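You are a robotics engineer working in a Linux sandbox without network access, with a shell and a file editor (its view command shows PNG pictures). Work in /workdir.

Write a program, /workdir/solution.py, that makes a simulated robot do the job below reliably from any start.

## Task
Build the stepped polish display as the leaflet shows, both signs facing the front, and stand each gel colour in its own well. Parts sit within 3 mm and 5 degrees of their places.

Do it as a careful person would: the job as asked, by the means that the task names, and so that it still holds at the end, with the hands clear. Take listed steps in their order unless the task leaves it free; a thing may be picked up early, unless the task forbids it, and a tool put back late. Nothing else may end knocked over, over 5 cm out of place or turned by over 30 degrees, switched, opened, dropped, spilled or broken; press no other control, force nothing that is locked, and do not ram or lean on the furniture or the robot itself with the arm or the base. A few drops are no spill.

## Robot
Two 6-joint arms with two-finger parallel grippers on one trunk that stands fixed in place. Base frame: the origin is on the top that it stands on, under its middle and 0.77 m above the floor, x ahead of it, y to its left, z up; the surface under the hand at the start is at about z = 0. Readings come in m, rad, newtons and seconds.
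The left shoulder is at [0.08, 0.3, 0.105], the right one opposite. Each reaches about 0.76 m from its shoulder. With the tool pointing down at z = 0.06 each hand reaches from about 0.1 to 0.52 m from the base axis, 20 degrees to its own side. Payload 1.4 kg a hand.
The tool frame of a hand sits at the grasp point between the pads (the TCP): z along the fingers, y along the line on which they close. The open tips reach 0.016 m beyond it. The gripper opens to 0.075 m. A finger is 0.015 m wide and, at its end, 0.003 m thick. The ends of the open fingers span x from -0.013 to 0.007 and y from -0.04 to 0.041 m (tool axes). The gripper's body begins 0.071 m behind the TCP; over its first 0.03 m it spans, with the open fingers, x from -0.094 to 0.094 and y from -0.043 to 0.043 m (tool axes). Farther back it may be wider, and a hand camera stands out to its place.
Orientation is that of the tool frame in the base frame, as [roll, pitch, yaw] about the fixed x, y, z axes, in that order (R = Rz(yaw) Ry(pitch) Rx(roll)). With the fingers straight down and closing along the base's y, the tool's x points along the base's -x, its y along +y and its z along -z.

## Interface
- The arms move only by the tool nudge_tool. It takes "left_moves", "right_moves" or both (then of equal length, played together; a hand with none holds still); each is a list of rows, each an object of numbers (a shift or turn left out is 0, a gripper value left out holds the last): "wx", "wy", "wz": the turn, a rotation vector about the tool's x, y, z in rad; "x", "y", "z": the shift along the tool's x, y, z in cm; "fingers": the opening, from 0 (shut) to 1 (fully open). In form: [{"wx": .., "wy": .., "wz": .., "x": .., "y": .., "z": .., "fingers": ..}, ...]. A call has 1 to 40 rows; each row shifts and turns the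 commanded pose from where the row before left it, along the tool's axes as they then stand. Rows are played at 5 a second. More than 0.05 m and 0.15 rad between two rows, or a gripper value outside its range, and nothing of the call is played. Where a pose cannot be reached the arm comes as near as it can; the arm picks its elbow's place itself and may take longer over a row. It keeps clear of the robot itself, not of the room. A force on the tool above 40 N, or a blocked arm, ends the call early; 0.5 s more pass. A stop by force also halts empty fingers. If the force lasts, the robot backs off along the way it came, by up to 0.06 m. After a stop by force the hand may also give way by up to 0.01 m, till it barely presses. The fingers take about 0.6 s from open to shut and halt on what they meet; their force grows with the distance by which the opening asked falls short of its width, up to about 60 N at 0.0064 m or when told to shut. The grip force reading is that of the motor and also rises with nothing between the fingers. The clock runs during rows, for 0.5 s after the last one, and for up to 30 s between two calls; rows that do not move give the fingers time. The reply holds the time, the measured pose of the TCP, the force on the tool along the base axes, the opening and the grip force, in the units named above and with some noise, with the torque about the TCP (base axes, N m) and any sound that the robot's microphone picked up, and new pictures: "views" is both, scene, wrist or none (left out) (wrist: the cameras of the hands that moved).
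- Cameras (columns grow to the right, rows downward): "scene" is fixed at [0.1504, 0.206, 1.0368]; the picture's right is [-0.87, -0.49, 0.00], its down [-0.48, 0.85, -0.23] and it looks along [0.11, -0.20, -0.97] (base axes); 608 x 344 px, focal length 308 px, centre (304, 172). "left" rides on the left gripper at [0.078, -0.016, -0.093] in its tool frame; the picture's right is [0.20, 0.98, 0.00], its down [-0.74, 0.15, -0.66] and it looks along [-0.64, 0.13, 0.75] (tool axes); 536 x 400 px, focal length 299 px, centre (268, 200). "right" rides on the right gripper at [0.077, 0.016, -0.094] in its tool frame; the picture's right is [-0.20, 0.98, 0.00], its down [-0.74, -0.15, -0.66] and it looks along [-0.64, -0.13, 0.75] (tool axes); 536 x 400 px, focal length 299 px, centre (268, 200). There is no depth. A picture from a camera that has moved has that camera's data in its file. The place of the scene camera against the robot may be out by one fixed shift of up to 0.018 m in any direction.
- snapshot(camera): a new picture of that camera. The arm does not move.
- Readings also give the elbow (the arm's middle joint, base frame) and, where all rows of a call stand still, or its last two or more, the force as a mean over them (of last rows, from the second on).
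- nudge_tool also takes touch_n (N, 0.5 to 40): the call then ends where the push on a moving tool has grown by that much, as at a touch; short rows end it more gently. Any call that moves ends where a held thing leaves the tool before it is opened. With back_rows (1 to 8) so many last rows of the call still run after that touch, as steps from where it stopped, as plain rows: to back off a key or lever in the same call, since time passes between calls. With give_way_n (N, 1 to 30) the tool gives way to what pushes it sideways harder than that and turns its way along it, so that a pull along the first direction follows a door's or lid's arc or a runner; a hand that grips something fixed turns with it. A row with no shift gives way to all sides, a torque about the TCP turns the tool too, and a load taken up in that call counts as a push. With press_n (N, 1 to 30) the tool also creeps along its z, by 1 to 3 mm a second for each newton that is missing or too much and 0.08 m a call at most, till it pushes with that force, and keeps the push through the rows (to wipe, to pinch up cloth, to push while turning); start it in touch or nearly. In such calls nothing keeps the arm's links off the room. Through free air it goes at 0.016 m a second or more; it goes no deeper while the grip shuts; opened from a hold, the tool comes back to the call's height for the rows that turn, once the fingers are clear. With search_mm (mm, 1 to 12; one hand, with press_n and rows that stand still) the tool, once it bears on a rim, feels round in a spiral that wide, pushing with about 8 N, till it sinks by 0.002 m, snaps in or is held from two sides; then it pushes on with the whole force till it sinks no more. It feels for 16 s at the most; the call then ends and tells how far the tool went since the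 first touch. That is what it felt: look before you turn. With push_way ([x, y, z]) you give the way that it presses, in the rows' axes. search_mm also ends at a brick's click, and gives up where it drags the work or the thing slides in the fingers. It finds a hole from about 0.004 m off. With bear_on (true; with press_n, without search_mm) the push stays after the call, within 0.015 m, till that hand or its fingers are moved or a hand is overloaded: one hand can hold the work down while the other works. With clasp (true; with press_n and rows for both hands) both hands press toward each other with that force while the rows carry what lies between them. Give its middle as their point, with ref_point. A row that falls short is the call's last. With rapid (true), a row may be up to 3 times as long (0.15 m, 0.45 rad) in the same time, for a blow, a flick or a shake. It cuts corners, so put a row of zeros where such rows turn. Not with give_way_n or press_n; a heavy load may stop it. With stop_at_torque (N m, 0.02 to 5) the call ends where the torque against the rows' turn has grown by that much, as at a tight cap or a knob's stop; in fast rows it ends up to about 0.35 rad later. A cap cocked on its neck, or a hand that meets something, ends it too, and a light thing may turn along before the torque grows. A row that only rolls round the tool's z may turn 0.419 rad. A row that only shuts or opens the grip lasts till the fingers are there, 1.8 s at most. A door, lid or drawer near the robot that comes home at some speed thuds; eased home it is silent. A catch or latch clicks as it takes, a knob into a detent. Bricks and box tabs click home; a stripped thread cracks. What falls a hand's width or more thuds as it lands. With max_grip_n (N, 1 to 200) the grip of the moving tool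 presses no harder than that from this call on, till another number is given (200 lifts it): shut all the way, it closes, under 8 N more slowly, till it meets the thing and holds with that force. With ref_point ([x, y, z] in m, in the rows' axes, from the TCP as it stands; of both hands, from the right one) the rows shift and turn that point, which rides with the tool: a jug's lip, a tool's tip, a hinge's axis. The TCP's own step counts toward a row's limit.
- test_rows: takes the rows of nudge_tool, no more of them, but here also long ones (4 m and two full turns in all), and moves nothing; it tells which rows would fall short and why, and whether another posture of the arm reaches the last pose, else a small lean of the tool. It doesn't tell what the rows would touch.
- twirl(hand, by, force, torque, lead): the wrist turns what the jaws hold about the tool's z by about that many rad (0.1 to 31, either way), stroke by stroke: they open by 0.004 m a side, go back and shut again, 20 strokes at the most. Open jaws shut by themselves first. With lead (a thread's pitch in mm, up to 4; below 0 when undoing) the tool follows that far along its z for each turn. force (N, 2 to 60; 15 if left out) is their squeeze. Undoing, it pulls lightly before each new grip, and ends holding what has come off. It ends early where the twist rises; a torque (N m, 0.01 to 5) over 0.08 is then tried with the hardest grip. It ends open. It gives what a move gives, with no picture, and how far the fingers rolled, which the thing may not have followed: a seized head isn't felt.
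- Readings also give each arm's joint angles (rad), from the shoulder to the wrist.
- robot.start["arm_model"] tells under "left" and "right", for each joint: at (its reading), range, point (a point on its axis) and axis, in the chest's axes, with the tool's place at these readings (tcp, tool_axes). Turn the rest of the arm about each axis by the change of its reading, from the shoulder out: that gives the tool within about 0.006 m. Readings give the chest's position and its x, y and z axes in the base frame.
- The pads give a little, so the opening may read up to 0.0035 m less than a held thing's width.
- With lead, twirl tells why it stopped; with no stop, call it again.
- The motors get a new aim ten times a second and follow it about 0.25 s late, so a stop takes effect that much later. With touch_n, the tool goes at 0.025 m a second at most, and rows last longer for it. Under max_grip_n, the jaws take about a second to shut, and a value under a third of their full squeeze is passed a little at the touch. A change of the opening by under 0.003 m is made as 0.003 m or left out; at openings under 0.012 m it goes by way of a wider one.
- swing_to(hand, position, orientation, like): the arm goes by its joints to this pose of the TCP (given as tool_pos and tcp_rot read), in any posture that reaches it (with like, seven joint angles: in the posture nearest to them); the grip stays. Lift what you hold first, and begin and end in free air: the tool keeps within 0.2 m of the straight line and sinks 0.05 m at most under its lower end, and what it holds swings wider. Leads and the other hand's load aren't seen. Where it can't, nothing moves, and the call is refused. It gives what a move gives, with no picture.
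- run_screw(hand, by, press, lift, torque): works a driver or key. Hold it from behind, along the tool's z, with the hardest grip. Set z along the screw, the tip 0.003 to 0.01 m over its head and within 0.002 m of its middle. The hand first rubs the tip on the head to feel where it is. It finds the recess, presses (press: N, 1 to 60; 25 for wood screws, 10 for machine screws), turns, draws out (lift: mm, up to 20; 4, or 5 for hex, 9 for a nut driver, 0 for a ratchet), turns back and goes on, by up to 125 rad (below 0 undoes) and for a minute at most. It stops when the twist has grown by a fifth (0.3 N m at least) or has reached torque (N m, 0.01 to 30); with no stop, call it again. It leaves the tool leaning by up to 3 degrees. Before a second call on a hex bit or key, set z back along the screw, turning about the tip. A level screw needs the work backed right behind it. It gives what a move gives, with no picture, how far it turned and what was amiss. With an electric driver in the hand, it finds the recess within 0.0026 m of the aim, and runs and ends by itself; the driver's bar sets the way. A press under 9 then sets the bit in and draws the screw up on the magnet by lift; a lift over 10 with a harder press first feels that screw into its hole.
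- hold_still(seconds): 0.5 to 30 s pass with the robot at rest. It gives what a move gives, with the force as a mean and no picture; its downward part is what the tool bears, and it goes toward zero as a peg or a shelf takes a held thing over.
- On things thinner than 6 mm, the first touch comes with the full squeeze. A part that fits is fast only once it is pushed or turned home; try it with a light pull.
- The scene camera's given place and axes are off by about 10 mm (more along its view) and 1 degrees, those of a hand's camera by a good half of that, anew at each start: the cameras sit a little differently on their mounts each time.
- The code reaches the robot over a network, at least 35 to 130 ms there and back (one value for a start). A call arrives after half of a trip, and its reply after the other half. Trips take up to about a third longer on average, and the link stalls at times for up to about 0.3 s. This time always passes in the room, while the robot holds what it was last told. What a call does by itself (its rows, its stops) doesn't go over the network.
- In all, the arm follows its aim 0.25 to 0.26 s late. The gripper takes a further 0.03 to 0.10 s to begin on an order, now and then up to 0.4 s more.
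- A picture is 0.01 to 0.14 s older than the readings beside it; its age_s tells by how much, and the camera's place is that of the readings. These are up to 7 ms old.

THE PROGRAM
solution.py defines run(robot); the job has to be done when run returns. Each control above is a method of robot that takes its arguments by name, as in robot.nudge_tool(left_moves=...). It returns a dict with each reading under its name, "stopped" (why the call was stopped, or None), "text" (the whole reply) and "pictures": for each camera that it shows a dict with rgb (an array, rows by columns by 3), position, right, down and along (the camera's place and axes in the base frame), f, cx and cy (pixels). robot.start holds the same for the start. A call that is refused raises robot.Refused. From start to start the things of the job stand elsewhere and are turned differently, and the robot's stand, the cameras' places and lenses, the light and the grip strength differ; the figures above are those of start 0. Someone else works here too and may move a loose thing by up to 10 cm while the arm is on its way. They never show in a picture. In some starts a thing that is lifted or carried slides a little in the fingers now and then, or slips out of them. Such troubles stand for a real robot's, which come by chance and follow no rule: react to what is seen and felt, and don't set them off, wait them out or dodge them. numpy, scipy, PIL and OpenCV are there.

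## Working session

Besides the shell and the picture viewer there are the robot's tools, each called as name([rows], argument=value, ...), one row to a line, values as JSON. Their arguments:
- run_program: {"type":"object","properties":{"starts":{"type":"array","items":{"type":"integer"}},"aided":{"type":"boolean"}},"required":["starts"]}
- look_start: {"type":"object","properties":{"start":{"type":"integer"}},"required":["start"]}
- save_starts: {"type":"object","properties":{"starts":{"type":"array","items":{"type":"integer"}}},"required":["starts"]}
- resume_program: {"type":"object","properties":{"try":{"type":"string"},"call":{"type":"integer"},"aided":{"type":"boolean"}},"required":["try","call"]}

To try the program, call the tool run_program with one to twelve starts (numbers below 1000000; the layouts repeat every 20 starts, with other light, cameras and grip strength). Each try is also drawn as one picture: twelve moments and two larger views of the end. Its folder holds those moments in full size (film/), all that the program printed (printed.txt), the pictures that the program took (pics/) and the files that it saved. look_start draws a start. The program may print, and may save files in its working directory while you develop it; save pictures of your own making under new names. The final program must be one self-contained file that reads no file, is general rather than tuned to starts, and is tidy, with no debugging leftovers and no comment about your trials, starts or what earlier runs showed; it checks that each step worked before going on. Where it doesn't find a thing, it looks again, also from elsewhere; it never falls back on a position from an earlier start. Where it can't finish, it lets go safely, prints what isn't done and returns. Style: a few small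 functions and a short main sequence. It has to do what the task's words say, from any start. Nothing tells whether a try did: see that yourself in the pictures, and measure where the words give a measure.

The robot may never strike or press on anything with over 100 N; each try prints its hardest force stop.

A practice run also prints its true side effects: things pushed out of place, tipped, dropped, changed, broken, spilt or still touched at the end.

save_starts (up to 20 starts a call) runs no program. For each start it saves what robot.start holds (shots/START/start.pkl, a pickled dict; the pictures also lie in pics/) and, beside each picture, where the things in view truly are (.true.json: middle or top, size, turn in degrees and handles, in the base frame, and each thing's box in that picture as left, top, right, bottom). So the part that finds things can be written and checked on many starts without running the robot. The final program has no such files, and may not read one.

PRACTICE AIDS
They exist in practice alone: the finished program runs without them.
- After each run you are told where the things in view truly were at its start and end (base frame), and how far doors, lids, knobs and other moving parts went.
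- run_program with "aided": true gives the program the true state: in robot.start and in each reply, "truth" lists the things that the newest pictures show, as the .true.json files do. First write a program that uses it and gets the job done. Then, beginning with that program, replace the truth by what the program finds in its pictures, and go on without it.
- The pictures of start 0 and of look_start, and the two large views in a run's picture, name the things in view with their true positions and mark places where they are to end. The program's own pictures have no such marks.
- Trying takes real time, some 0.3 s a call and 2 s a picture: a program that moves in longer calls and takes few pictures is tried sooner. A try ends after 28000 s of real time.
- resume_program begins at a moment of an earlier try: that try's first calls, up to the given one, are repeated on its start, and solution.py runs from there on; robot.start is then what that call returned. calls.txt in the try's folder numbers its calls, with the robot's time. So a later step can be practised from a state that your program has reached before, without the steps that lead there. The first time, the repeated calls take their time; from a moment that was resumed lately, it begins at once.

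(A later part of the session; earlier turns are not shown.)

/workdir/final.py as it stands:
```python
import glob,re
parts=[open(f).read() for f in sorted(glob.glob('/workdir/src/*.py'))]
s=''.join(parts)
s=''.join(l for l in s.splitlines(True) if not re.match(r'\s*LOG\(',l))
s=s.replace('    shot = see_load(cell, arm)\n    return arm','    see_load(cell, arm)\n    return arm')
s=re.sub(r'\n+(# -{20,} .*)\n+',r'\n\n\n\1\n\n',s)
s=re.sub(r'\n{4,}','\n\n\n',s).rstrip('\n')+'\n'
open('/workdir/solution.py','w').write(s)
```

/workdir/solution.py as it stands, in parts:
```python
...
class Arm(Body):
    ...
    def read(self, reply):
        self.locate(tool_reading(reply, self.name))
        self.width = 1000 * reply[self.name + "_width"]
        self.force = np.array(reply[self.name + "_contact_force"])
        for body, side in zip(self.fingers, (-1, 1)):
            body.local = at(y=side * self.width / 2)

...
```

```bash
cd /workdir; cmp solution.py final_v1.py && echo "solution.py = validated v1"; awk '/===== price/{c++} c==1' runs/065_start201/log.txt | cut -c1-200 | head -16; echo; awk '/===== right side/{c++} /===== front/{c=0} c==1' runs/065_start201/log.txt | grep -v "held\|align" | cut -c1-120 | head -44; echo; awk '/===== header/{c++} /===== price/{c=0} c==1' runs/065_start206/log.txt | grep -v "held\|align\|watch" | cut -c1-120 | head -24
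```

```text
solution.py = validated v1
 ===== price sign
 chose left -2.98 (344.0 256.5 103.6 y-179.3 t155.0)
#101 read (382.1 257.1 3.6 y91.1 t0.6) 0.98 119 -0.82
 chose left 3.42 (382.5 257.1 35.6 y91.1 t179.4)
#102 reach (378.7 255.2 3.6 y-88.5 t0.8) 0.89 70
#103 reach (378.8 255.3 3.6 y-88.5 t0.6) 0.83 70
   over [ -0.06  -0.36 -14.23   0.17   0.06  -0.13]
   down [ 0.77 -0.99 -0.52  0.05 -0.04 -0.18]
 take 3.0 [ 0.29  0.68 -0.78 -0.46 -0.03 -0.08]
#104 held 0.67 49 [ 0.21 -0.03  0.   -0.07 -0.   -0.01]
 chose left -1.77 (168.4 -39.9 38.8 y90.2 t179.9)
 TROUBLE left stopped in row 14 (left hand): the held thing left the tool; the commanded pose is now the measured one (251.7 160.7 136.3 y93.2 t176.4) (164.2 -26.0 69.0 y92.1 t176.1)
 FAILED complete the left arm did not get there: stopped in row 14 (left hand): the held thing left the tool; the commanded pose is now the measured one
#105 locate (253.5 -38.2 0.0 y-90.0 t0.0) 0.8 309 0.86
#106 locate (247.3 -36.9 0.0 y90.1 t0.0) 0.48 309 0.43
#107 locate (289.8 -39.4 0.0 y90.2 t0.0) 0.67 371 0.39

 ===== right side panel
 chose right -0.9 (219.6 -527.4 42.0 y-165.0 t150.0)
#17 reach (234.6 -525.6 4.1 y-74.8 t0.2) 0.83 342
#18 reach (234.2 -526.0 4.1 y-74.9 t0.1) 0.87 328
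   over [ -7.08  -0.06 -12.    -0.02  -0.05  -0.05]
   down [-1.66 -0.94 -1.46  0.1  -0.16 -0.06]
 take 5.2 [-1.23 -0.73 -0.76 -0.11 -0.06  0.  ]
 chose right -2.88 (251.4 -132.4 45.4 y-179.7 t150.0)
    is [-2.32  0.39 28.32 -0.78  0.21  0.54]
    is [ 0.07 -3.2  18.58 -3.22  0.04 -0.11]
     peck 1 10 [-0.74 -4.09 -0.6 ] [ 0.01 -3.  ] [ 0.1 -1.1 -0.3]
       seen [ 0.38 -5.25 -0.86]
     peck 1 10 [-1.87 -0.91  0.15] [-0.28 -3.09] [0.8 0.  0.7]
     peck 1 10 [ 1.33 -3.35 -0.94] [ 0.6  -2.98] [0.9 1.  0.5]
       seen [ 0.56 -3.65 -0.81]
     peck 1 10 [-0.4  -2.75 -1.23] [-0.57 -2.87] [-0.2  1.1 -0.5]
     peck 1 10 [ 1.02 -2.47 -0.66] [ 0.16 -3.25] [0.5 0.2 0.2]
       seen [ 0.67 -3.06 -0.59]
     peck 1 10 [-0.22 -2.99 -0.48] [ 0.51 -2.76] [ 0.1 -0.3 -1.4]
     peck 1 10 [-0.09 -3.02  0.58] [-0.98 -3.08] [-0.2  0.2 -0.5]
       seen [ 1.06 -2.95  0.87]
     peck 1 10 [ 1.1  -2.6   0.13] [ 0.99 -3.15] [-0.5 -1.  -1.2]
     peck 1 10 [ 0.79 -2.09 -0.78] [-0.4  -2.67] [ 0.   0.9 -0.5]
       seen [ 0.5  -1.91 -1.1 ]
     peck 1 10 [ 0.14 -3.23 -0.41] [-0.47 -3.35] [ 0.9  1.4 -0.1]
     peck 1 10 [ 1.52 -2.75  0.13] [ 1.21 -2.83] [ 0.   1.  -0.5]
       seen [ 0.88 -3.45  0.49]
     peck 1 10 [-1.49 -2.46 -1.13] [-1.32 -2.88] [0.2 0.8 0.2]
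     peck 1 10 [ 0.38 -2.32 -0.6 ] [ 0.74 -3.38] [0.  0.2 0.2]
       seen [ 0.55 -2.16 -0.58]
     peck 1 10 [ 1.47 -1.57 -0.18] [ 0.33 -2.56] [ 0.3  1.  -0.1]
     peck 1 10 [-0.59 -2.94 -1.  ] [-1.28 -3.27] [0.1 0.7 0.2]
       seen [ 0.44 -2.61 -0.33]
     peck 1 10 [ 1.36 -2.54 -0.43] [ 1.62 -3.06] [-0.7  0.  -0.1]
    is [ 1.75  2.31 29.79  0.23  0.08  0.47]
    is [ 1.57 -1.71 21.95 -2.7  -0.01  0.14]
     peck 1 10 [-0.6  -2.97 -1.93] [ 0.01 -3.  ] [ 0.4  0.3 -1.5]
     peck -1 10 [-0.39 -1.12 -3.44] [-0.62  3.5 ] [ 0.4 -0.3  0. ]
   push [-0.61 -0.76  0.56] [-0.29 -0.75  1.09] [-0.6  0.1  0.3]
#44 free
   sits PANEL 0.95 322 0.69 [ 0.1  -0.03 -0.03  0.03  0.2  -0.01]
 chose right -2.8 (233.8 -38.9 205.0 y179.9 t145.0)
#45 view [1.0, 0.96, 0.95]
   sits PANEL 0.96 226 0.29 [-0.04  0.03  0.06  0.    0.02  0.17]

 ===== header sign
 chose right -3.0 (260.2 -449.4 104.0 y103.2 t155.0)
#50 read (267.8 -483.8 3.9 y-166.6 t0.2) 0.91 266 1.06
 chose right 2.47 (267.8 -484.0 49.9 y-166.7 t145.0)
#51 reach (267.7 -483.5 3.9 y-166.1 t0.8) 0.92 120
#52 reach (267.7 -483.4 3.8 y-166.2 t1.3) 0.94 138
   over [ -8.6   -0.15 -12.5    0.02   0.23  -0.08]
   down [ 0.3   0.11  0.42 -0.06  0.22 -0.26]
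 take 3.2 [ 0.33 -0.02  0.65 -0.07 -0.01 -0.14]
 chose right -2.89 (333.6 33.9 183.3 y-90.2 t144.6)
    is [-1.93  0.9  42.58 -0.74 -0.9   0.3 ]
    is [ 1.52 -4.07 37.39 -0.24 -1.88 -0.11]
     peck 1 30 [-0.27 -4.06 -6.12] [-0.01 -4.  ] [ 0.   0.1 -1. ]
     peck -1 30 [-0.24 -4.96 -5.15] [-0.27 -4.  ] [2.4 1.7 0.9]
     peck 1 20 [-1.71  1.05  0.57] [0. 0.] [2.4 1.4 2. ]
       seen [-0.29 -0.76  0.15]
     peck 1 20 [-0.8  -1.83  0.09] [-0.   -0.37] [1.  1.  1.6]
     peck 1 20 [-0.43 -0.35  0.06] [0.   0.77] [0.9 0.  0.5]
       seen [-0.44 -0.86  0.11]
     peck 1 20 [ 0.1  -0.48 -0.67] [-0.   -0.75] [1.  1.2 1.3]
     peck 1 20 [ 0.96  0.23 -2.98] [0.   0.19] [2.4 1.3 0. ]
     peck -1 20 [-0.41  0.65 -4.49] [0.   0.23] [-0.5  0.3 -0.9]
     peck 1 10 [-0.3   0.2   0.12] [0.   0.37] [-0.1 -0.6  1.2]
     peck 1 10 [-0.69 -0.19  0.11] [-1.4   0.37] [-0.1 -0.3 -0.3]
```

```bash
cd /workdir && python3 final.py && python3 -c "exec(open('solution.py').read())" && cp solution.py final_v2.py && cp -r src src_v13 && diff final_v1.py final_v2.py; awk 'length>120{print FILENAME": "FNR": "length}' solution.py; grep -c "LOG\|open(\|pickle\|truth" solution.py
```

```text
602,605d601
< def camera_reading(picture):
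<     return frame(picture["position"], [picture["right"], picture["down"], picture["along"]])
< 
< 
617,619c613,615
<         self.command = tool_reading(start, name)
<         self.mount = inv(self.command) @ camera_reading(start["pictures"][name])
<         self.camera = Body(self.mount, parent=self)
---
>         self.command, view = tool_reading(start, name), start["pictures"][name]
>         lens = frame(view["position"], [view["right"], view["down"], view["along"]])
>         self.camera = Body(inv(self.command) @ lens, parent=self)
700c696
<     def play(self, commands, opening=None):
---
>     def play(self, commands, opening=None, **options):
705c701
<             reply = self.robot.nudge_tool(**{self.name + "_moves": rows})
---
>             reply = self.robot.nudge_tool(**{self.name + "_moves": rows}, **options)
711a708
>         return reply
781c778
<         self.locate(camera_reading(picture) @ inv(self.mount))
---
>         self.locate(picture["reading"])
789,795c786,788
<         """A picture taken at rest."""
<         for _ in range(3):
<             picture, before = self.robot.snapshot(camera=self.name)["pictures"][self.name], self.reading
<             self.locate(camera_reading(picture) @ inv(self.mount))
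<             if norm(offset(before, self.reading)[:3]) < .4:
<                 break
<         return picture
---
>         """A picture taken at rest, with the tool's reading: the moves go by that too, not by the camera's place."""
>         reply = self.play([self.command], views="wrist")
>         return dict(reply["pictures"][self.name], reading=self.reading)
0
```

run_program(starts=[212,213,214,215,216,217])

```text
start 212: the program ran to its end; ended at 1330 s after 799 calls; force stops 0; side effects: none; picture: runs/066_start212/film.png
truly, at the start (base frame, m): display base middle [0.248, 0.031, 0.008], turned 91.0 degrees; header sign middle [0.3, -0.479, 0.029], turned -177.0 degrees; price sign middle [0.439, 0.315, 0.022], turned -87.0 degrees; bottle shelf middle [0.234, 0.307, 0.02], turned -86.0 degrees; bottle shelf middle [0.307, 0.308, 0.02], turned -88.0 degrees; bottle shelf middle [0.38, 0.309, 0.02], turned -87.0 degrees; side panel middle [0.306, -0.429, 0.087], turned -87.0 degrees; side panel middle [0.303, -0.379, 0.087], turned -87.0 degrees; pink gel polish middle [0.354, -0.214, 0.04], turned -90.0 degrees; red gel polish middle [0.238, -0.272, 0.04], turned -90.0 degrees; orange gel polish middle [0.423, -0.149, 0.04], turned -61.0 degrees; yellow gel polish middle [0.296, -0.214, 0.04], turned -90.0 degrees; green gel polish middle [0.412, -0.272, 0.04], turned -90.0 degrees; teal gel polish middle [0.238, -0.156, 0.04], turned -90.0 degrees; blue gel polish middle [0.296, -0.272, 0.04], turned -90.0 degrees; purple gel polish middle [0.412, -0.214, 0.04], turned -90.0 degrees
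truly, at the end (base frame, m): display base middle [0.253, 0.029, 0.008], turned -90.0 degrees; header sign middle [0.331, 0.03, 0.166], turned -90.0 degrees; price sign middle [0.167, 0.03, 0.024], turned -90.0 degrees; bottle shelf middle [0.205, 0.029, 0.034], turned -90.0 degrees; bottle shelf middle [0.251, 0.029, 0.059], turned -90.0 degrees; bottle shelf middle [0.297, 0.029, 0.084], turned -90.0 degrees; side panel middle [0.261, -0.066, 0.088], turned -90.0 degrees; side panel middle [0.262, 0.124, 0.088], turned -90.0 degrees; pink gel polish middle [0.206, 0.093, 0.066], turned -90.0 degrees; red gel polish middle [0.206, 0.051, 0.066], turned -61.0 degrees; orange gel polish middle [0.205, 0.007, 0.066], turned -76.0 degrees; yellow gel polish middle [0.204, -0.034, 0.066], turned -105.0 degrees; green gel polish middle [0.251, 0.093, 0.091], turned -76.0 degrees; teal gel polish middle [0.25, 0.05, 0.091], turned -135.0 degrees; blue gel polish middle [0.251, 0.008, 0.091], turned -90.0 degrees; purple gel polish middle [0.251, -0.033, 0.091], turned -105.0 degrees
The display is finished.

start 213: the program ran to its end; ended at 1102 s after 679 calls; force stops 0; side effects: none; picture: runs/066_start213/film.png
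truly, at the start (base frame, m): display base middle [0.278, -0.051, 0.008], turned -85.0 degrees; header sign middle [0.257, -0.548, 0.029], turned -179.0 degrees; price sign middle [0.432, 0.225, 0.022], turned -93.0 degrees; bottle shelf middle [0.227, 0.237, 0.02], turned -92.0 degrees; bottle shelf middle [0.3, 0.231, 0.02], turned -94.0 degrees; bottle shelf middle [0.373, 0.224, 0.02], turned -92.0 degrees; side panel middle [0.264, -0.498, 0.087], turned -89.0 degrees; side panel middle [0.263, -0.448, 0.087], turned -89.0 degrees; pink gel polish middle [0.354, -0.314, 0.04], turned -90.0 degrees; red gel polish middle [0.224, -0.372, 0.04], turned 125.0 degrees; orange gel polish middle [0.404, -0.237, 0.04], turned 112.0 degrees; yellow gel polish middle [0.296, -0.314, 0.04], turned -90.0 degrees; green gel polish middle [0.412, -0.372, 0.04], turned -90.0 degrees; teal gel polish middle [0.238, -0.256, 0.04], turned -90.0 degrees; blue gel polish middle [0.296, -0.372, 0.04], turned -90.0 degrees; purple gel polish middle [0.412, -0.314, 0.04], turned -90.0 degrees
truly, at the end (base frame, m): display base middle [0.254, -0.037, 0.008], turned -91.0 degrees; header sign middle [0.332, -0.037, 0.166], turned -91.0 degrees; price sign middle [0.168, -0.036, 0.024], turned -91.0 degrees; bottle shelf middle [0.205, -0.036, 0.034], turned -91.0 degrees; bottle shelf middle [0.252, -0.037, 0.059], turned -91.0 degrees; bottle shelf middle [0.297, -0.037, 0.084], turned -91.0 degrees; side panel middle [0.262, -0.132, 0.088], turned -91.0 degrees; side panel middle [0.264, 0.058, 0.088], turned -91.0 degrees; pink gel polish middle [0.207, 0.028, 0.066], turned -76.0 degrees; red gel polish middle [0.205, -0.016, 0.066], turned -176.0 degrees; orange gel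 polish middle [0.204, -0.057, 0.066], turned 96.0 degrees; yellow gel polish middle [0.205, -0.098, 0.066], turned -90.0 degrees; green gel polish middle [0.253, 0.025, 0.091], turned -76.0 degrees; teal gel polish middle [0.252, -0.016, 0.091], turned -90.0 degrees; blue gel polish middle [0.251, -0.057, 0.091], turned -77.0 degrees; purple gel polish middle [0.252, -0.099, 0.091], turned -91.0 degrees
The display is finished.

start 214: the program ran to its end; ended at 1117 s after 663 calls; force stops 0; side effects: none; picture: runs/066_start214/film.png
truly, at the start (base frame, m): display base middle [0.269, 0.032, 0.008], turned 82.0 degrees; header sign middle [0.273, -0.48, 0.029], turned -178.0 degrees; price sign middle [0.382, 0.336, 0.022], turned -91.0 degrees; bottle shelf middle [0.177, 0.343, 0.02], turned -90.0 degrees; bottle shelf middle [0.25, 0.338, 0.02], turned -92.0 degrees; bottle shelf middle [0.323, 0.334, 0.02], turned -91.0 degrees; side panel middle [0.279, -0.43, 0.087], turned -88.0 degrees; side panel middle [0.278, -0.38, 0.087], turned -88.0 degrees; pink gel polish middle [0.312, -0.221, 0.04], turned -93.0 degrees; red gel polish middle [0.193, -0.273, 0.04], turned -93.0 degrees; orange gel polish middle [0.372, -0.165, 0.04], turned -93.0 degrees; yellow gel polish middle [0.246, -0.231, 0.04], turned 170.0 degrees; green gel polish middle [0.367, -0.281, 0.04], turned -93.0 degrees; teal gel polish middle [0.198, -0.157, 0.04], turned -93.0 degrees; blue gel polish middle [0.251, -0.276, 0.04], turned -93.0 degrees; purple gel polish middle [0.37, -0.223, 0.04], turned -93.0 degrees
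truly, at the end (base frame, m): display base middle [0.255, 0.029, 0.008], turned -90.0 degrees; header sign middle [0.332, 0.03, 0.166], turned -90.0 degrees; price sign middle [0.168, 0.03, 0.024], turned -90.0 degrees; bottle shelf middle [0.206, 0.03, 0.034], turned 90.0 degrees; bottle shelf middle [0.252, 0.03, 0.059], turned 90.0 degrees; bottle shelf middle [0.298, 0.03, 0.084], turned 90.0 degrees; side panel middle [0.263, -0.066, 0.088], turned -90.0 degrees; side panel middle [0.263, 0.125, 0.088], turned -90.0 degrees; pink gel polish middle [0.206, 0.092, 0.066], turned -93.0 degrees; red gel polish middle [0.205, 0.051, 0.066], turned -47.0 degrees; orange gel polish middle [0.205, 0.008, 0.066], turned -108.0 degrees; yellow gel polish middle [0.207, -0.033, 0.066], turned 169.0 degrees; green gel polish middle [0.253, 0.093, 0.091], turned -79.0 degrees; teal gel polish middle [0.252, 0.05, 0.091], turned -123.0 degrees; blue gel polish middle [0.251, 0.009, 0.091], turned -47.0 degrees; purple gel polish middle [0.252, -0.033, 0.091], turned -107.0 degrees
The display is finished.

start 215: the program ran to its end; ended at 1401 s after 817 calls; force stops 0; side effects: none; picture: runs/066_start215/film.png
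truly, at the start (base frame, m): display base middle [0.317, 0.01, 0.008], turned -103.0 degrees; header sign middle [0.319, -0.527, 0.029], turned 179.0 degrees; price sign middle [0.43, 0.301, 0.022], turned -88.0 degrees; bottle shelf middle [0.225, 0.297, 0.02], turned -87.0 degrees; bottle shelf middle [0.298, 0.296, 0.02], turned -89.0 degrees; bottle shelf middle [0.371, 0.296, 0.02], turned -87.0 degrees; side panel middle [0.328, -0.477, 0.087], turned -91.0 degrees; side panel middle [0.329, -0.427, 0.087], turned -91.0 degrees; pink gel polish middle [0.354, -0.264, 0.04], turned -90.0 degrees; red gel polish middle [0.238, -0.322, 0.04], turned -90.0 degrees; orange gel polish middle [0.412, -0.206, 0.04], turned -90.0 degrees; yellow gel polish middle [0.308, -0.268, 0.04], turned 37.0 degrees; green gel polish middle [0.412, -0.322, 0.04], turned -90.0 degrees; teal gel polish middle [0.238, -0.206, 0.04], turned -90.0 degrees; blue gel polish middle [0.296, -0.322, 0.04], turned -90.0 degrees; purple gel polish middle [0.412, -0.264, 0.04], turned -90.0 degrees
truly, at the end (base frame, m): display base middle [0.253, 0.006, 0.008], turned -90.0 degrees; header sign middle [0.331, 0.005, 0.166], turned -90.0 degrees; price sign middle [0.166, 0.006, 0.024], turned -90.0 degrees; bottle shelf middle [0.205, 0.006, 0.034], turned -90.0 degrees; bottle shelf middle [0.251, 0.006, 0.059], turned -90.0 degrees; bottle shelf middle [0.297, 0.005, 0.084], turned -90.0 degrees; side panel middle [0.261, -0.089, 0.088], turned -90.0 degrees; side panel middle [0.262, 0.101, 0.088], turned -90.0 degrees; pink gel polish middle [0.205, 0.07, 0.066], turned -90.0 degrees; red gel polish middle [0.206, 0.027, 0.066], turned -45.0 degrees; orange gel polish middle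 [0.206, -0.015, 0.066], turned -90.0 degrees; yellow gel polish middle [0.204, -0.057, 0.066], turned 52.0 degrees; green gel polish middle [0.252, 0.069, 0.091], turned -90.0 degrees; teal gel polish middle [0.25, 0.027, 0.091], turned -89.0 degrees; blue gel polish middle [0.251, -0.015, 0.091], turned -90.0 degrees; purple gel polish middle [0.251, -0.056, 0.091], turned -22.0 degrees
The display is finished.

start 216: the program ran to its end; ended at 1537 s after 525 calls; force stops 0; side effects: none; picture: runs/066_start216/film.png
truly, at the start (base frame, m): display base middle [0.295, -0.009, 0.008], turned -25.0 degrees; header sign middle [0.264, -0.529, 0.029], turned -171.0 degrees; price sign middle [0.435, 0.281, 0.022], turned -90.0 degrees; bottle shelf middle [0.23, 0.284, 0.02], turned -89.0 degrees; bottle shelf middle [0.303, 0.281, 0.02], turned -91.0 degrees; bottle shelf middle [0.376, 0.278, 0.02], turned -89.0 degrees; side panel middle [0.264, -0.478, 0.087], turned -81.0 degrees; side panel middle [0.256, -0.429, 0.087], turned -81.0 degrees; pink gel polish middle [0.354, -0.264, 0.04], turned -90.0 degrees; red gel polish middle [0.238, -0.322, 0.04], turned -90.0 degrees; orange gel polish middle [0.412, -0.206, 0.04], turned -90.0 degrees; yellow gel polish middle [0.296, -0.264, 0.04], turned -90.0 degrees; green gel polish middle [0.412, -0.322, 0.04], turned -90.0 degrees; teal gel polish middle [0.238, -0.206, 0.04], turned -90.0 degrees; blue gel polish middle [0.296, -0.322, 0.04], turned -90.0 degrees; purple gel polish middle [0.404, -0.274, 0.04], turned 121.0 degrees
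truly, at the end (base frame, m): display base middle [0.255, -0.003, 0.008], turned -91.0 degrees; header sign middle [0.263, -0.529, 0.029], turned -171.0 degrees; price sign middle [0.435, 0.282, 0.022], turned -90.0 degrees; bottle shelf middle [0.23, 0.286, 0.02], turned -89.0 degrees; bottle shelf middle [0.303, 0.283, 0.02], turned -91.0 degrees; bottle shelf middle [0.376, 0.279, 0.02], turned -90.0 degrees; side panel middle [0.253, -0.374, 0.017], turned 87.0 degrees; side panel middle [0.265, 0.092, 0.089], turned -91.0 degrees; pink gel polish middle [0.354, -0.264, 0.04], turned -90.0 degrees; red gel polish middle [0.238, -0.322, 0.04], turned -90.0 degrees; orange gel polish middle [0.412, -0.206, 0.04], turned -90.0 degrees; yellow gel polish middle [0.296, -0.264, 0.04], turned -90.0 degrees; green gel polish middle [0.412, -0.322, 0.04], turned -90.0 degrees; teal gel polish middle [0.238, -0.206, 0.04], turned -90.0 degrees; blue gel polish middle [0.296, -0.322, 0.04], turned -90.0 degrees; purple gel polish middle [0.404, -0.274, 0.04], turned 121.0 degrees
Stopped, because a shelf or a side panel was not found in a pose to take it from. Not done: right side panel, front shelf, middle shelf, back shelf, header sign, price sign, white, grey, brown, black, green, teal, blue, purple, pink, red, orange, yellow

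start 217: the program ran to its end; ended at 1080 s after 667 calls; force stops 0; side effects: none; picture: runs/066_start217/film.png
truly, at the start (base frame, m): display base middle [0.261, -0.022, 0.008], turned -13.0 degrees; header sign middle [0.323, -0.528, 0.029], turned -173.0 degrees; price sign middle [0.433, 0.258, 0.022], turned -92.0 degrees; bottle shelf middle [0.229, 0.268, 0.02], turned -91.0 degrees; bottle shelf middle [0.301, 0.263, 0.02], turned -93.0 degrees; bottle shelf middle [0.374, 0.257, 0.02], turned -91.0 degrees; side panel middle [0.325, -0.477, 0.087], turned -83.0 degrees; side panel middle [0.319, -0.427, 0.087], turned -83.0 degrees; pink gel polish middle [0.35, -0.257, 0.04], turned -128.0 degrees; red gel polish middle [0.238, -0.322, 0.04], turned -90.0 degrees; orange gel polish middle [0.412, -0.206, 0.04], turned -90.0 degrees; yellow gel polish middle [0.296, -0.264, 0.04], turned -90.0 degrees; green gel polish middle [0.412, -0.322, 0.04], turned -90.0 degrees; teal gel polish middle [0.238, -0.206, 0.04], turned -90.0 degrees; blue gel polish middle [0.296, -0.322, 0.04], turned -90.0 degrees; purple gel polish middle [0.412, -0.264, 0.04], turned -90.0 degrees
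truly, at the end (base frame, m): display base middle [0.253, -0.019, 0.008], turned -90.0 degrees; header sign middle [0.331, -0.019, 0.166], turned -90.0 degrees; price sign middle [0.166, -0.019, 0.024], turned -90.0 degrees; bottle shelf middle [0.205, -0.02, 0.034], turned -90.0 degrees; bottle shelf middle [0.25, -0.019, 0.059], turned -90.0 degrees; bottle shelf middle [0.296, -0.019, 0.084], turned -90.0 degrees; side panel middle [0.262, -0.114, 0.088], turned -90.0 degrees; side panel middle [0.261, 0.076, 0.088], turned -90.0 degrees; pink gel polish middle [0.204, 0.042, 0.066], turned -128.0 degrees; red gel polish middle [0.204, 0.0, 0.066], turned -60.0 degrees; orange gel polish middle [0.204, -0.042, 0.066], turned -105.0 degrees; yellow gel polish middle [0.205, -0.084, 0.066], turned -104.0 degrees; green gel polish middle [0.249, 0.043, 0.091], turned -90.0 degrees; teal gel polish middle [0.25, 0.001, 0.091], turned -105.0 degrees; blue gel polish middle [0.25, -0.041, 0.091], turned -89.0 degrees; purple gel polish middle [0.25, -0.083, 0.091], turned -89.0 degrees
The display is finished.
```

```bash
cd /workdir; cmp solution.py final_v2.py && echo same; cat last.py; ls runs | tail -12; cat runs/066_start216/printed.txt | tail -30
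```

```text
same
import sys,glob,cv2,numpy as np
ims=[]
for d in sorted(sum([glob.glob(f'/workdir/runs/{r}_start*') for r in sys.argv[2:]],[])):
    f=sorted(glob.glob(d+'/pics/*.png'),key=lambda f:int(f.split('/')[-1].split('_')[0]))[-int(sys.argv[1])]
    im=cv2.imread(f);im=cv2.rotate(im,cv2.ROTATE_180)
    im=(255*(im/255)**.8).astype(np.uint8)
    cv2.putText(im,d.split('start')[1],(5,22),0,.8,(0,255,255),2);ims.append(im)
while len(ims)%3: ims.append(0*ims[0])
cv2.imwrite('/workdir/v/m.png',np.vstack([np.hstack(ims[i:i+3]) for i in range(0,len(ims),3)]))
063_start206
064_start201
064_start206
064_start207
065_start201
065_start206
066_start212
066_start213
066_start214
066_start215
066_start216
066_start217
Stopped, because a shelf or a side panel was not found in a pose to take it from. Not done: right side panel, front shelf, middle shelf, back shelf, header sign, price sign, white, grey, brown, black, green, teal, blue, purple, pink, red, orange, yellow
```

View /workdir/runs/066_start216/film.png

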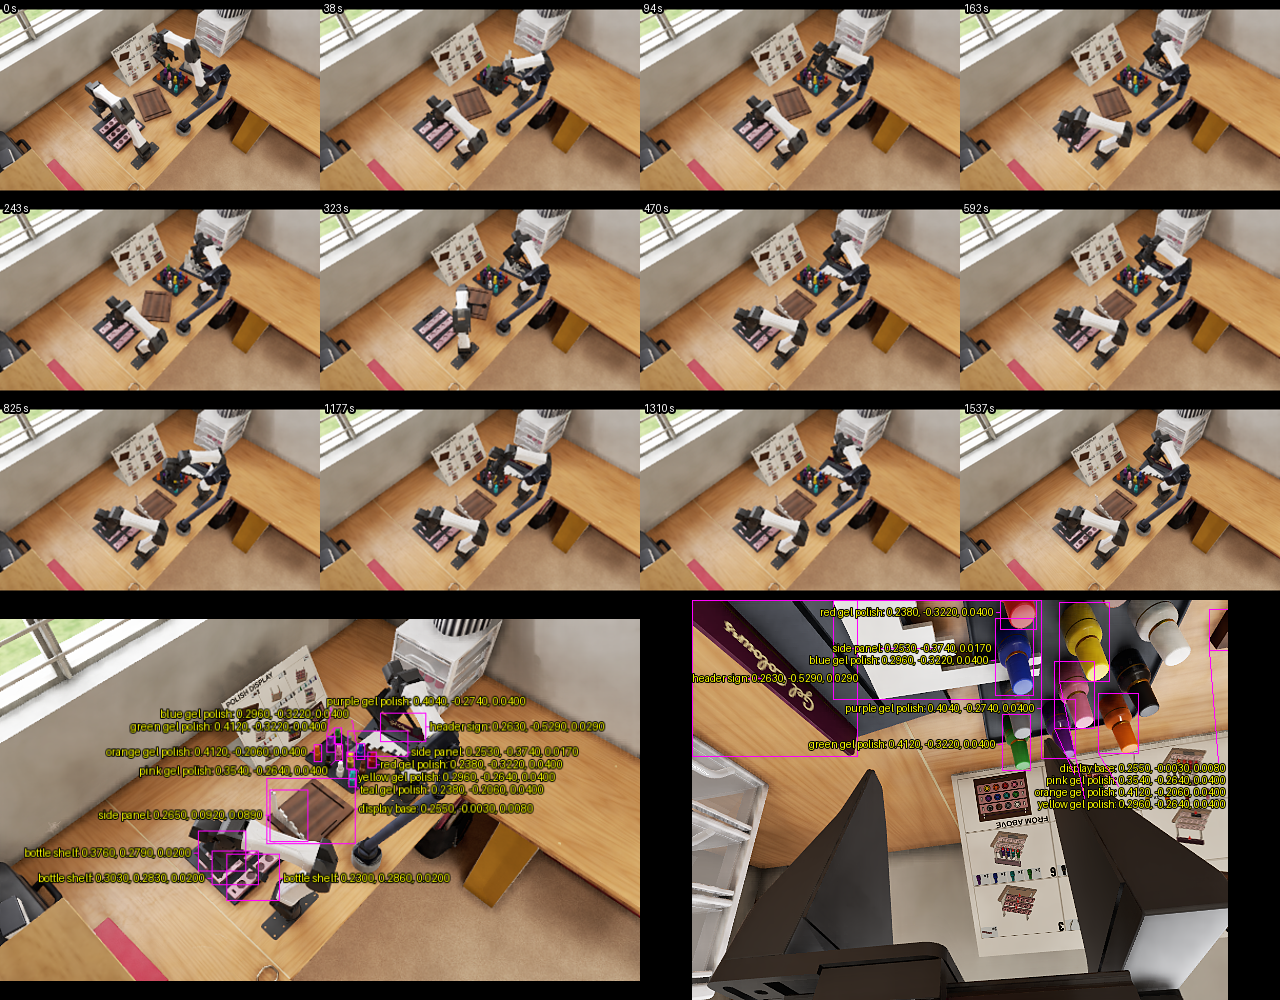

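run_program(starts=[218,219,220,221])

```text
start 218: the program ran to its end; ended at 1208 s after 749 calls; force stops 0; side effects: none; picture: runs/067_start218/film.png
truly, at the start (base frame, m): display base middle [0.292, 0.036, 0.008], turned -83.0 degrees; header sign middle [0.266, -0.48, 0.029], turned -173.0 degrees; price sign middle [0.379, 0.35, 0.022], turned -85.0 degrees; bottle shelf middle [0.174, 0.335, 0.02], turned -84.0 degrees; bottle shelf middle [0.247, 0.339, 0.02], turned -86.0 degrees; bottle shelf middle [0.32, 0.342, 0.02], turned -85.0 degrees; side panel middle [0.268, -0.43, 0.087], turned -83.0 degrees; side panel middle [0.262, -0.38, 0.087], turned -83.0 degrees; pink gel polish middle [0.312, -0.208, 0.04], turned -127.0 degrees; red gel polish middle [0.188, -0.272, 0.04], turned -90.0 degrees; orange gel polish middle [0.362, -0.156, 0.04], turned -90.0 degrees; yellow gel polish middle [0.246, -0.214, 0.04], turned -90.0 degrees; green gel polish middle [0.362, -0.272, 0.04], turned -90.0 degrees; teal gel polish middle [0.188, -0.156, 0.04], turned -90.0 degrees; blue gel polish middle [0.246, -0.272, 0.04], turned -90.0 degrees; purple gel polish middle [0.362, -0.214, 0.04], turned -90.0 degrees
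truly, at the end (base frame, m): display base middle [0.254, 0.033, 0.008], turned -91.0 degrees; header sign middle [0.331, 0.032, 0.166], turned -91.0 degrees; price sign middle [0.167, 0.034, 0.024], turned -91.0 degrees; bottle shelf middle [0.205, 0.033, 0.034], turned 89.0 degrees; bottle shelf middle [0.251, 0.033, 0.059], turned 89.0 degrees; bottle shelf middle [0.297, 0.033, 0.084], turned 90.0 degrees; side panel middle [0.261, -0.062, 0.088], turned -91.0 degrees; side panel middle [0.263, 0.128, 0.088], turned -91.0 degrees; pink gel polish middle [0.206, 0.095, 0.066], turned -127.0 degrees; red gel polish middle [0.205, 0.056, 0.066], turned -46.0 degrees; orange gel polish middle [0.205, 0.011, 0.066], turned -106.0 degrees; yellow gel polish middle [0.205, -0.03, 0.066], turned -105.0 degrees; green gel polish middle [0.253, 0.096, 0.091], turned -76.0 degrees; teal gel polish middle [0.251, 0.055, 0.091], turned -120.0 degrees; blue gel polish middle [0.25, 0.011, 0.091], turned -75.0 degrees; purple gel polish middle [0.25, -0.029, 0.091], turned -106.0 degrees
The display is finished.

start 219: the program ran to its end; ended at 1288 s after 786 calls; force stops 0; side effects: none; picture: runs/067_start219/film.png
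truly, at the start (base frame, m): display base middle [0.24, -0.019, 0.008], turned -7.0 degrees; header sign middle [0.282, -0.525, 0.029], turned 178.0 degrees; price sign middle [0.435, 0.281, 0.022], turned -90.0 degrees; bottle shelf middle [0.23, 0.284, 0.02], turned -89.0 degrees; bottle shelf middle [0.303, 0.281, 0.02], turned -91.0 degrees; bottle shelf middle [0.376, 0.278, 0.02], turned -89.0 degrees; side panel middle [0.292, -0.475, 0.087], turned -92.0 degrees; side panel middle [0.294, -0.425, 0.087], turned -92.0 degrees; pink gel polish middle [0.357, -0.263, 0.04], turned -87.0 degrees; red gel polish middle [0.244, -0.327, 0.04], turned -87.0 degrees; orange gel polish middle [0.412, -0.202, 0.04], turned -87.0 degrees; yellow gel polish middle [0.299, -0.266, 0.04], turned -87.0 degrees; green gel polish middle [0.418, -0.318, 0.04], turned -87.0 degrees; teal gel polish middle [0.238, -0.211, 0.04], turned -87.0 degrees; blue gel polish middle [0.302, -0.324, 0.04], turned -87.0 degrees; purple gel polish middle [0.429, -0.244, 0.04], turned -97.0 degrees
truly, at the end (base frame, m): display base middle [0.255, -0.006, 0.008], turned -90.0 degrees; header sign middle [0.332, -0.006, 0.166], turned -90.0 degrees; price sign middle [0.168, -0.006, 0.024], turned -90.0 degrees; bottle shelf middle [0.205, -0.007, 0.034], turned -90.0 degrees; bottle shelf middle [0.251, -0.006, 0.059], turned -90.0 degrees; bottle shelf middle [0.297, -0.006, 0.084], turned -90.0 degrees; side panel middle [0.263, -0.101, 0.088], turned -90.0 degrees; side panel middle [0.263, 0.089, 0.088], turned -90.0 degrees; pink gel polish middle [0.206, 0.055, 0.066], turned -72.0 degrees; red gel polish middle [0.205, 0.013, 0.066], turned -57.0 degrees; orange gel polish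 middle [0.206, -0.028, 0.066], turned -103.0 degrees; yellow gel polish middle [0.206, -0.071, 0.066], turned -88.0 degrees; green gel polish middle [0.25, 0.057, 0.091], turned -87.0 degrees; teal gel polish middle [0.251, 0.014, 0.091], turned -103.0 degrees; blue gel polish middle [0.252, -0.028, 0.091], turned -68.0 degrees; purple gel polish middle [0.25, -0.069, 0.091], turned -113.0 degrees
The display is finished.

start 220: the program ran to its end; ended at 2095 s after 1160 calls; force stops 0; side effects: none; picture: runs/067_start220/film.png
truly, at the start (base frame, m): display base middle [0.286, 0.003, 0.008], turned 167.0 degrees; header sign middle [0.321, -0.511, 0.029], turned 179.0 degrees; price sign middle [0.436, 0.292, 0.022], turned -86.0 degrees; bottle shelf middle [0.231, 0.281, 0.02], turned -85.0 degrees; bottle shelf middle [0.304, 0.283, 0.02], turned -87.0 degrees; bottle shelf middle [0.378, 0.285, 0.02], turned -85.0 degrees; side panel middle [0.33, -0.461, 0.087], turned -91.0 degrees; side panel middle [0.33, -0.411, 0.087], turned -91.0 degrees; pink gel polish middle [0.354, -0.264, 0.04], turned -90.0 degrees; red gel polish middle [0.238, -0.322, 0.04], turned -90.0 degrees; orange gel polish middle [0.412, -0.206, 0.04], turned -90.0 degrees; yellow gel polish middle [0.296, -0.264, 0.04], turned -90.0 degrees; green gel polish middle [0.412, -0.322, 0.04], turned -90.0 degrees; teal gel polish middle [0.238, -0.206, 0.04], turned -90.0 degrees; blue gel polish middle [0.296, -0.322, 0.04], turned -90.0 degrees; purple gel polish middle [0.396, -0.252, 0.04], turned 88.0 degrees
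truly, at the end (base frame, m): display base middle [0.248, -0.004, 0.008], turned -91.0 degrees; header sign middle [0.325, -0.005, 0.166], turned -91.0 degrees; price sign middle [0.161, -0.003, 0.024], turned -90.0 degrees; bottle shelf middle [0.199, -0.004, 0.034], turned -91.0 degrees; bottle shelf middle [0.246, -0.004, 0.059], turned -91.0 degrees; bottle shelf middle [0.291, -0.005, 0.084], turned -91.0 degrees; side panel middle [0.255, -0.099, 0.088], turned -91.0 degrees; side panel middle [0.258, 0.091, 0.088], turned -91.0 degrees; pink gel polish middle [0.2, 0.058, 0.066], turned -76.0 degrees; red gel polish middle [0.199, 0.016, 0.066], turned -61.0 degrees; orange gel polish middle [0.199, -0.025, 0.066], turned -105.0 degrees; yellow gel polish middle [0.198, -0.068, 0.066], turned -91.0 degrees; green gel polish middle [0.247, 0.058, 0.091], turned -91.0 degrees; teal gel polish middle [0.245, 0.016, 0.091], turned -106.0 degrees; blue gel polish middle [0.245, -0.026, 0.091], turned -91.0 degrees; purple gel polish middle [0.244, -0.068, 0.091], turned 72.0 degrees
The display is finished.

start 221: the program ran to its end; ended at 1318 s after 794 calls; force stops 0; side effects: none; picture: runs/067_start221/film.png
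truly, at the start (base frame, m): display base middle [0.22, -0.035, 0.008], turned 84.0 degrees; header sign middle [0.239, -0.575, 0.029], turned -165.0 degrees; price sign middle [0.38, 0.257, 0.022], turned -89.0 degrees; bottle shelf middle [0.175, 0.255, 0.02], turned -88.0 degrees; bottle shelf middle [0.248, 0.253, 0.02], turned -90.0 degrees; bottle shelf middle [0.321, 0.252, 0.02], turned -88.0 degrees; side panel middle [0.233, -0.524, 0.087], turned -75.0 degrees; side panel middle [0.22, -0.476, 0.087], turned -75.0 degrees; pink gel polish middle [0.307, -0.307, 0.04], turned -88.0 degrees; red gel polish middle [0.193, -0.37, 0.04], turned -88.0 degrees; orange gel polish middle [0.363, -0.247, 0.04], turned -88.0 degrees; yellow gel polish middle [0.249, -0.31, 0.04], turned -88.0 degrees; green gel polish middle [0.36, -0.375, 0.04], turned -15.0 degrees; teal gel polish middle [0.189, -0.254, 0.04], turned -88.0 degrees; blue gel polish middle [0.251, -0.368, 0.04], turned -88.0 degrees; purple gel polish middle [0.365, -0.305, 0.04], turned -88.0 degrees
truly, at the end (base frame, m): display base middle [0.253, -0.041, 0.008], turned -90.0 degrees; header sign middle [0.33, -0.041, 0.166], turned -90.0 degrees; price sign middle [0.166, -0.041, 0.024], turned -90.0 degrees; bottle shelf middle [0.204, -0.041, 0.034], turned -90.0 degrees; bottle shelf middle [0.25, -0.041, 0.059], turned -90.0 degrees; bottle shelf middle [0.296, -0.041, 0.084], turned -90.0 degrees; side panel middle [0.261, -0.136, 0.088], turned -90.0 degrees; side panel middle [0.261, 0.054, 0.088], turned -90.0 degrees; pink gel polish middle [0.203, 0.021, 0.066], turned -73.0 degrees; red gel polish middle [0.203, -0.021, 0.066], turned -28.0 degrees; orange gel polish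 middle [0.204, -0.064, 0.066], turned -102.0 degrees; yellow gel polish middle [0.203, -0.105, 0.066], turned -40.0 degrees; green gel polish middle [0.25, 0.02, 0.091], turned 17.0 degrees; teal gel polish middle [0.249, -0.02, 0.091], turned -73.0 degrees; blue gel polish middle [0.249, -0.063, 0.091], turned -58.0 degrees; purple gel polish middle [0.249, -0.103, 0.091], turned -88.0 degrees
The display is finished.
```

```bash
cd /workdir; ls runs/067_start218/pics | sort -n | tail -5; python3 last.py 1 066 067; cp v/m.png v/m1.png; python3 last.py 2 066 067; cp v/m.png v/m2.png; python3 last.py 3 066 067; cp v/m.png v/m3.png; wc solution.py
```

```text
789_right.png
794_left.json
794_left.png
797_left.json
797_left.png
 1824 11136 85011 solution.py
```

View /workdir/v/m2.png

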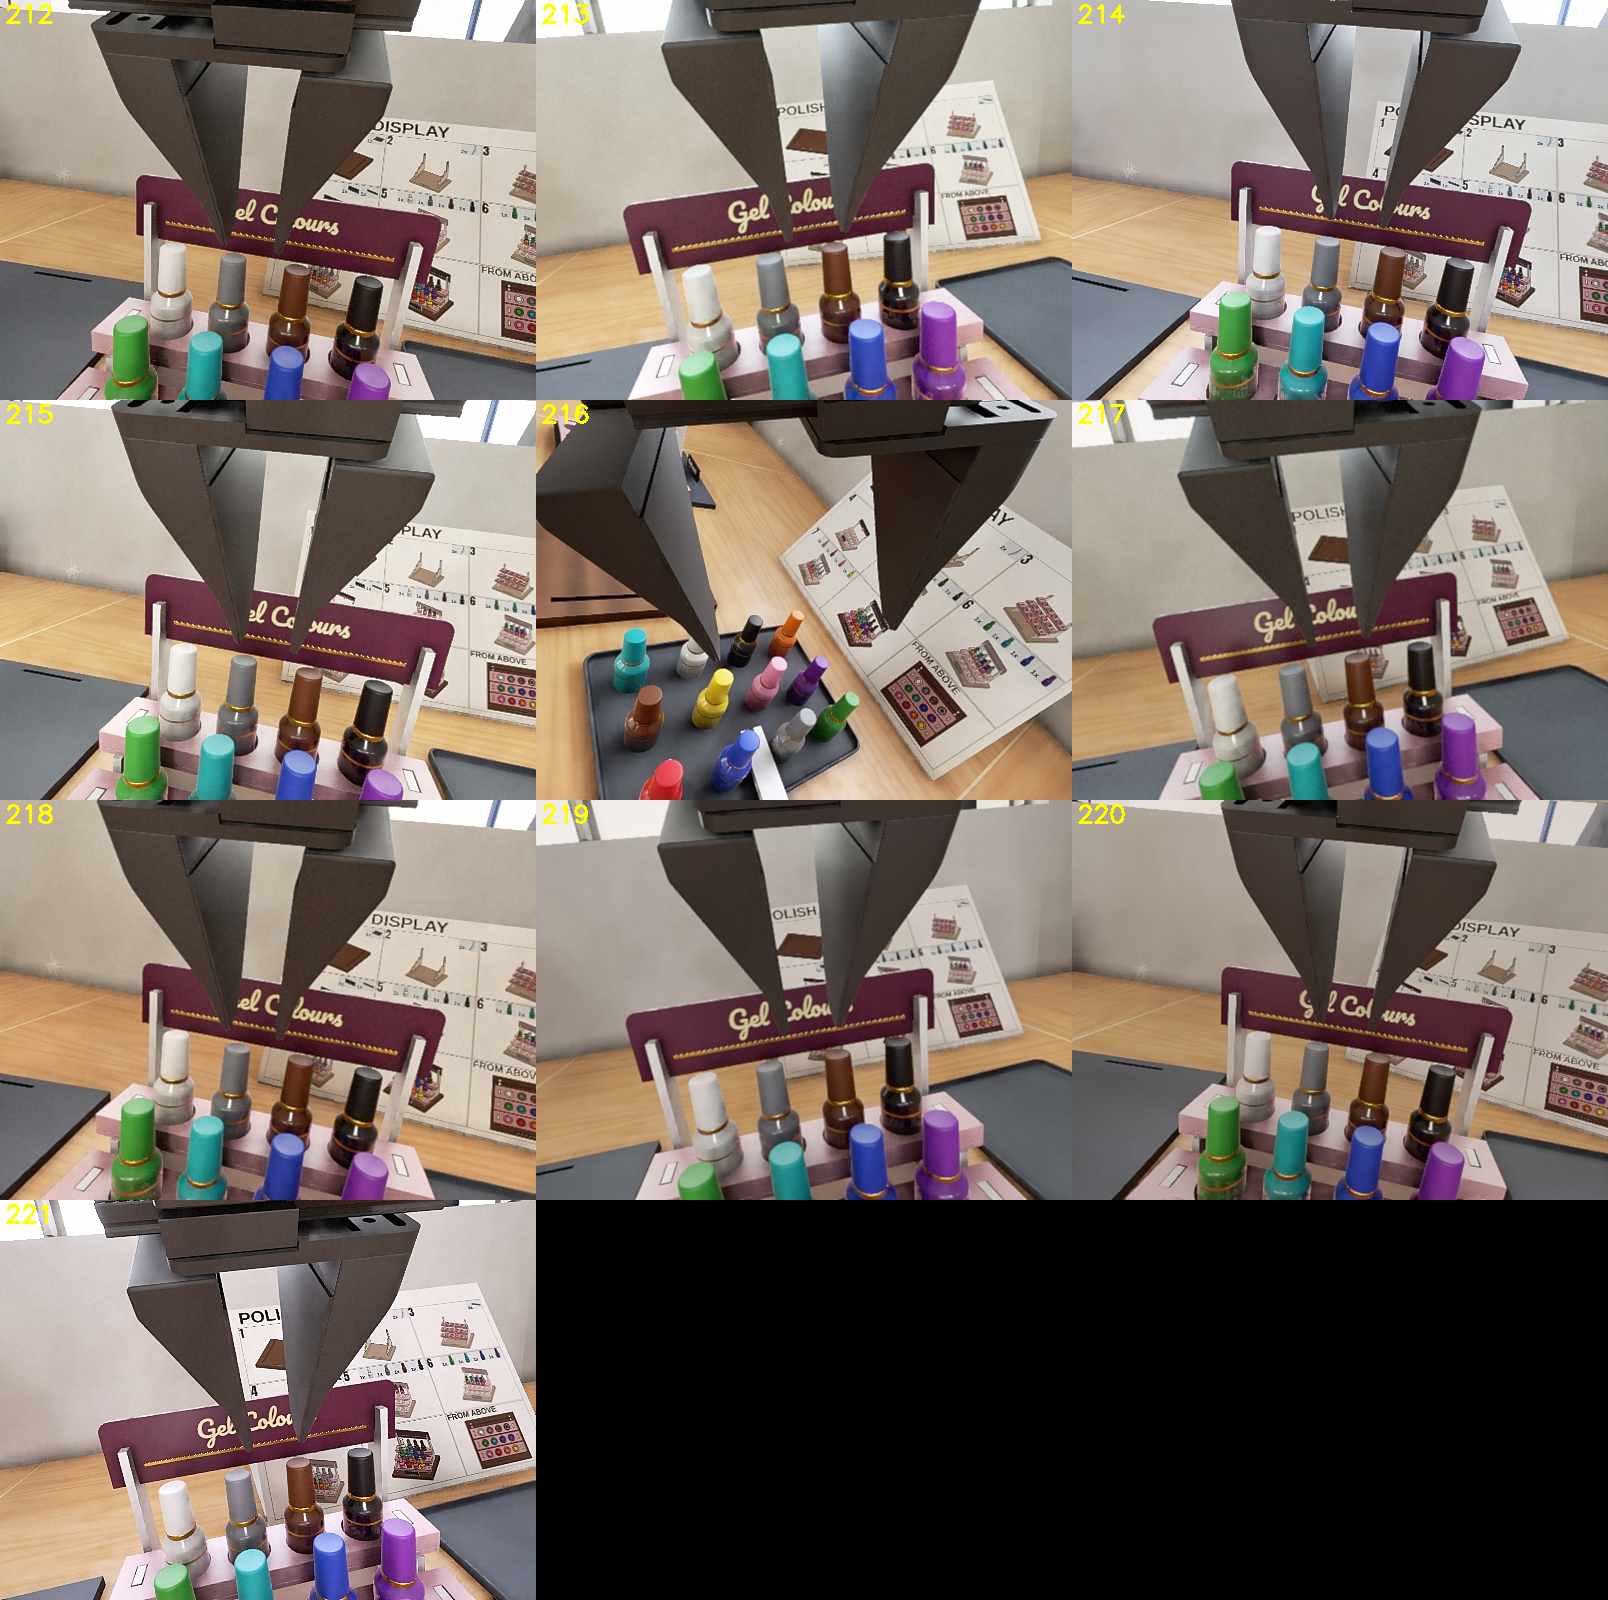

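```bash
cd /workdir; ls runs/067_start220; head -5 runs/067_start220/calls.txt | cut -c1-300; for d in runs/066_start* runs/067_start*; do echo == $d $(wc -l < $d/calls.txt) $(tail -1 $d/calls.txt | cut -c1-80); grep -i -E "left the|leaves|slip|thud|drop|fell|lost" $d/calls.txt | cut -c1-260 | head; done
```

```text
calls.txt
film
film.png
pics
printed.txt
solution.py
1 2.4 s nudge_tool
2 4.8 s nudge_tool
3 7.2 s nudge_tool
4 8.1 s nudge_tool
5 9.3 s nudge_tool
== runs/066_start212 799 799 1330.3 s nudge_tool
== runs/066_start213 679 679 1102.4 s nudge_tool
== runs/066_start214 663 663 1116.9 s nudge_tool
== runs/066_start215 817 817 1400.7 s nudge_tool
== runs/066_start216 525 525 1537.2 s nudge_tool
== runs/066_start217 667 667 1080.0 s nudge_tool
== runs/067_start218 749 749 1207.9 s nudge_tool
== runs/067_start219 786 786 1288.3 s nudge_tool
== runs/067_start220 1160 1160 2095.3 s nudge_tool
== runs/067_start221 794 794 1318.1 s nudge_tool
```

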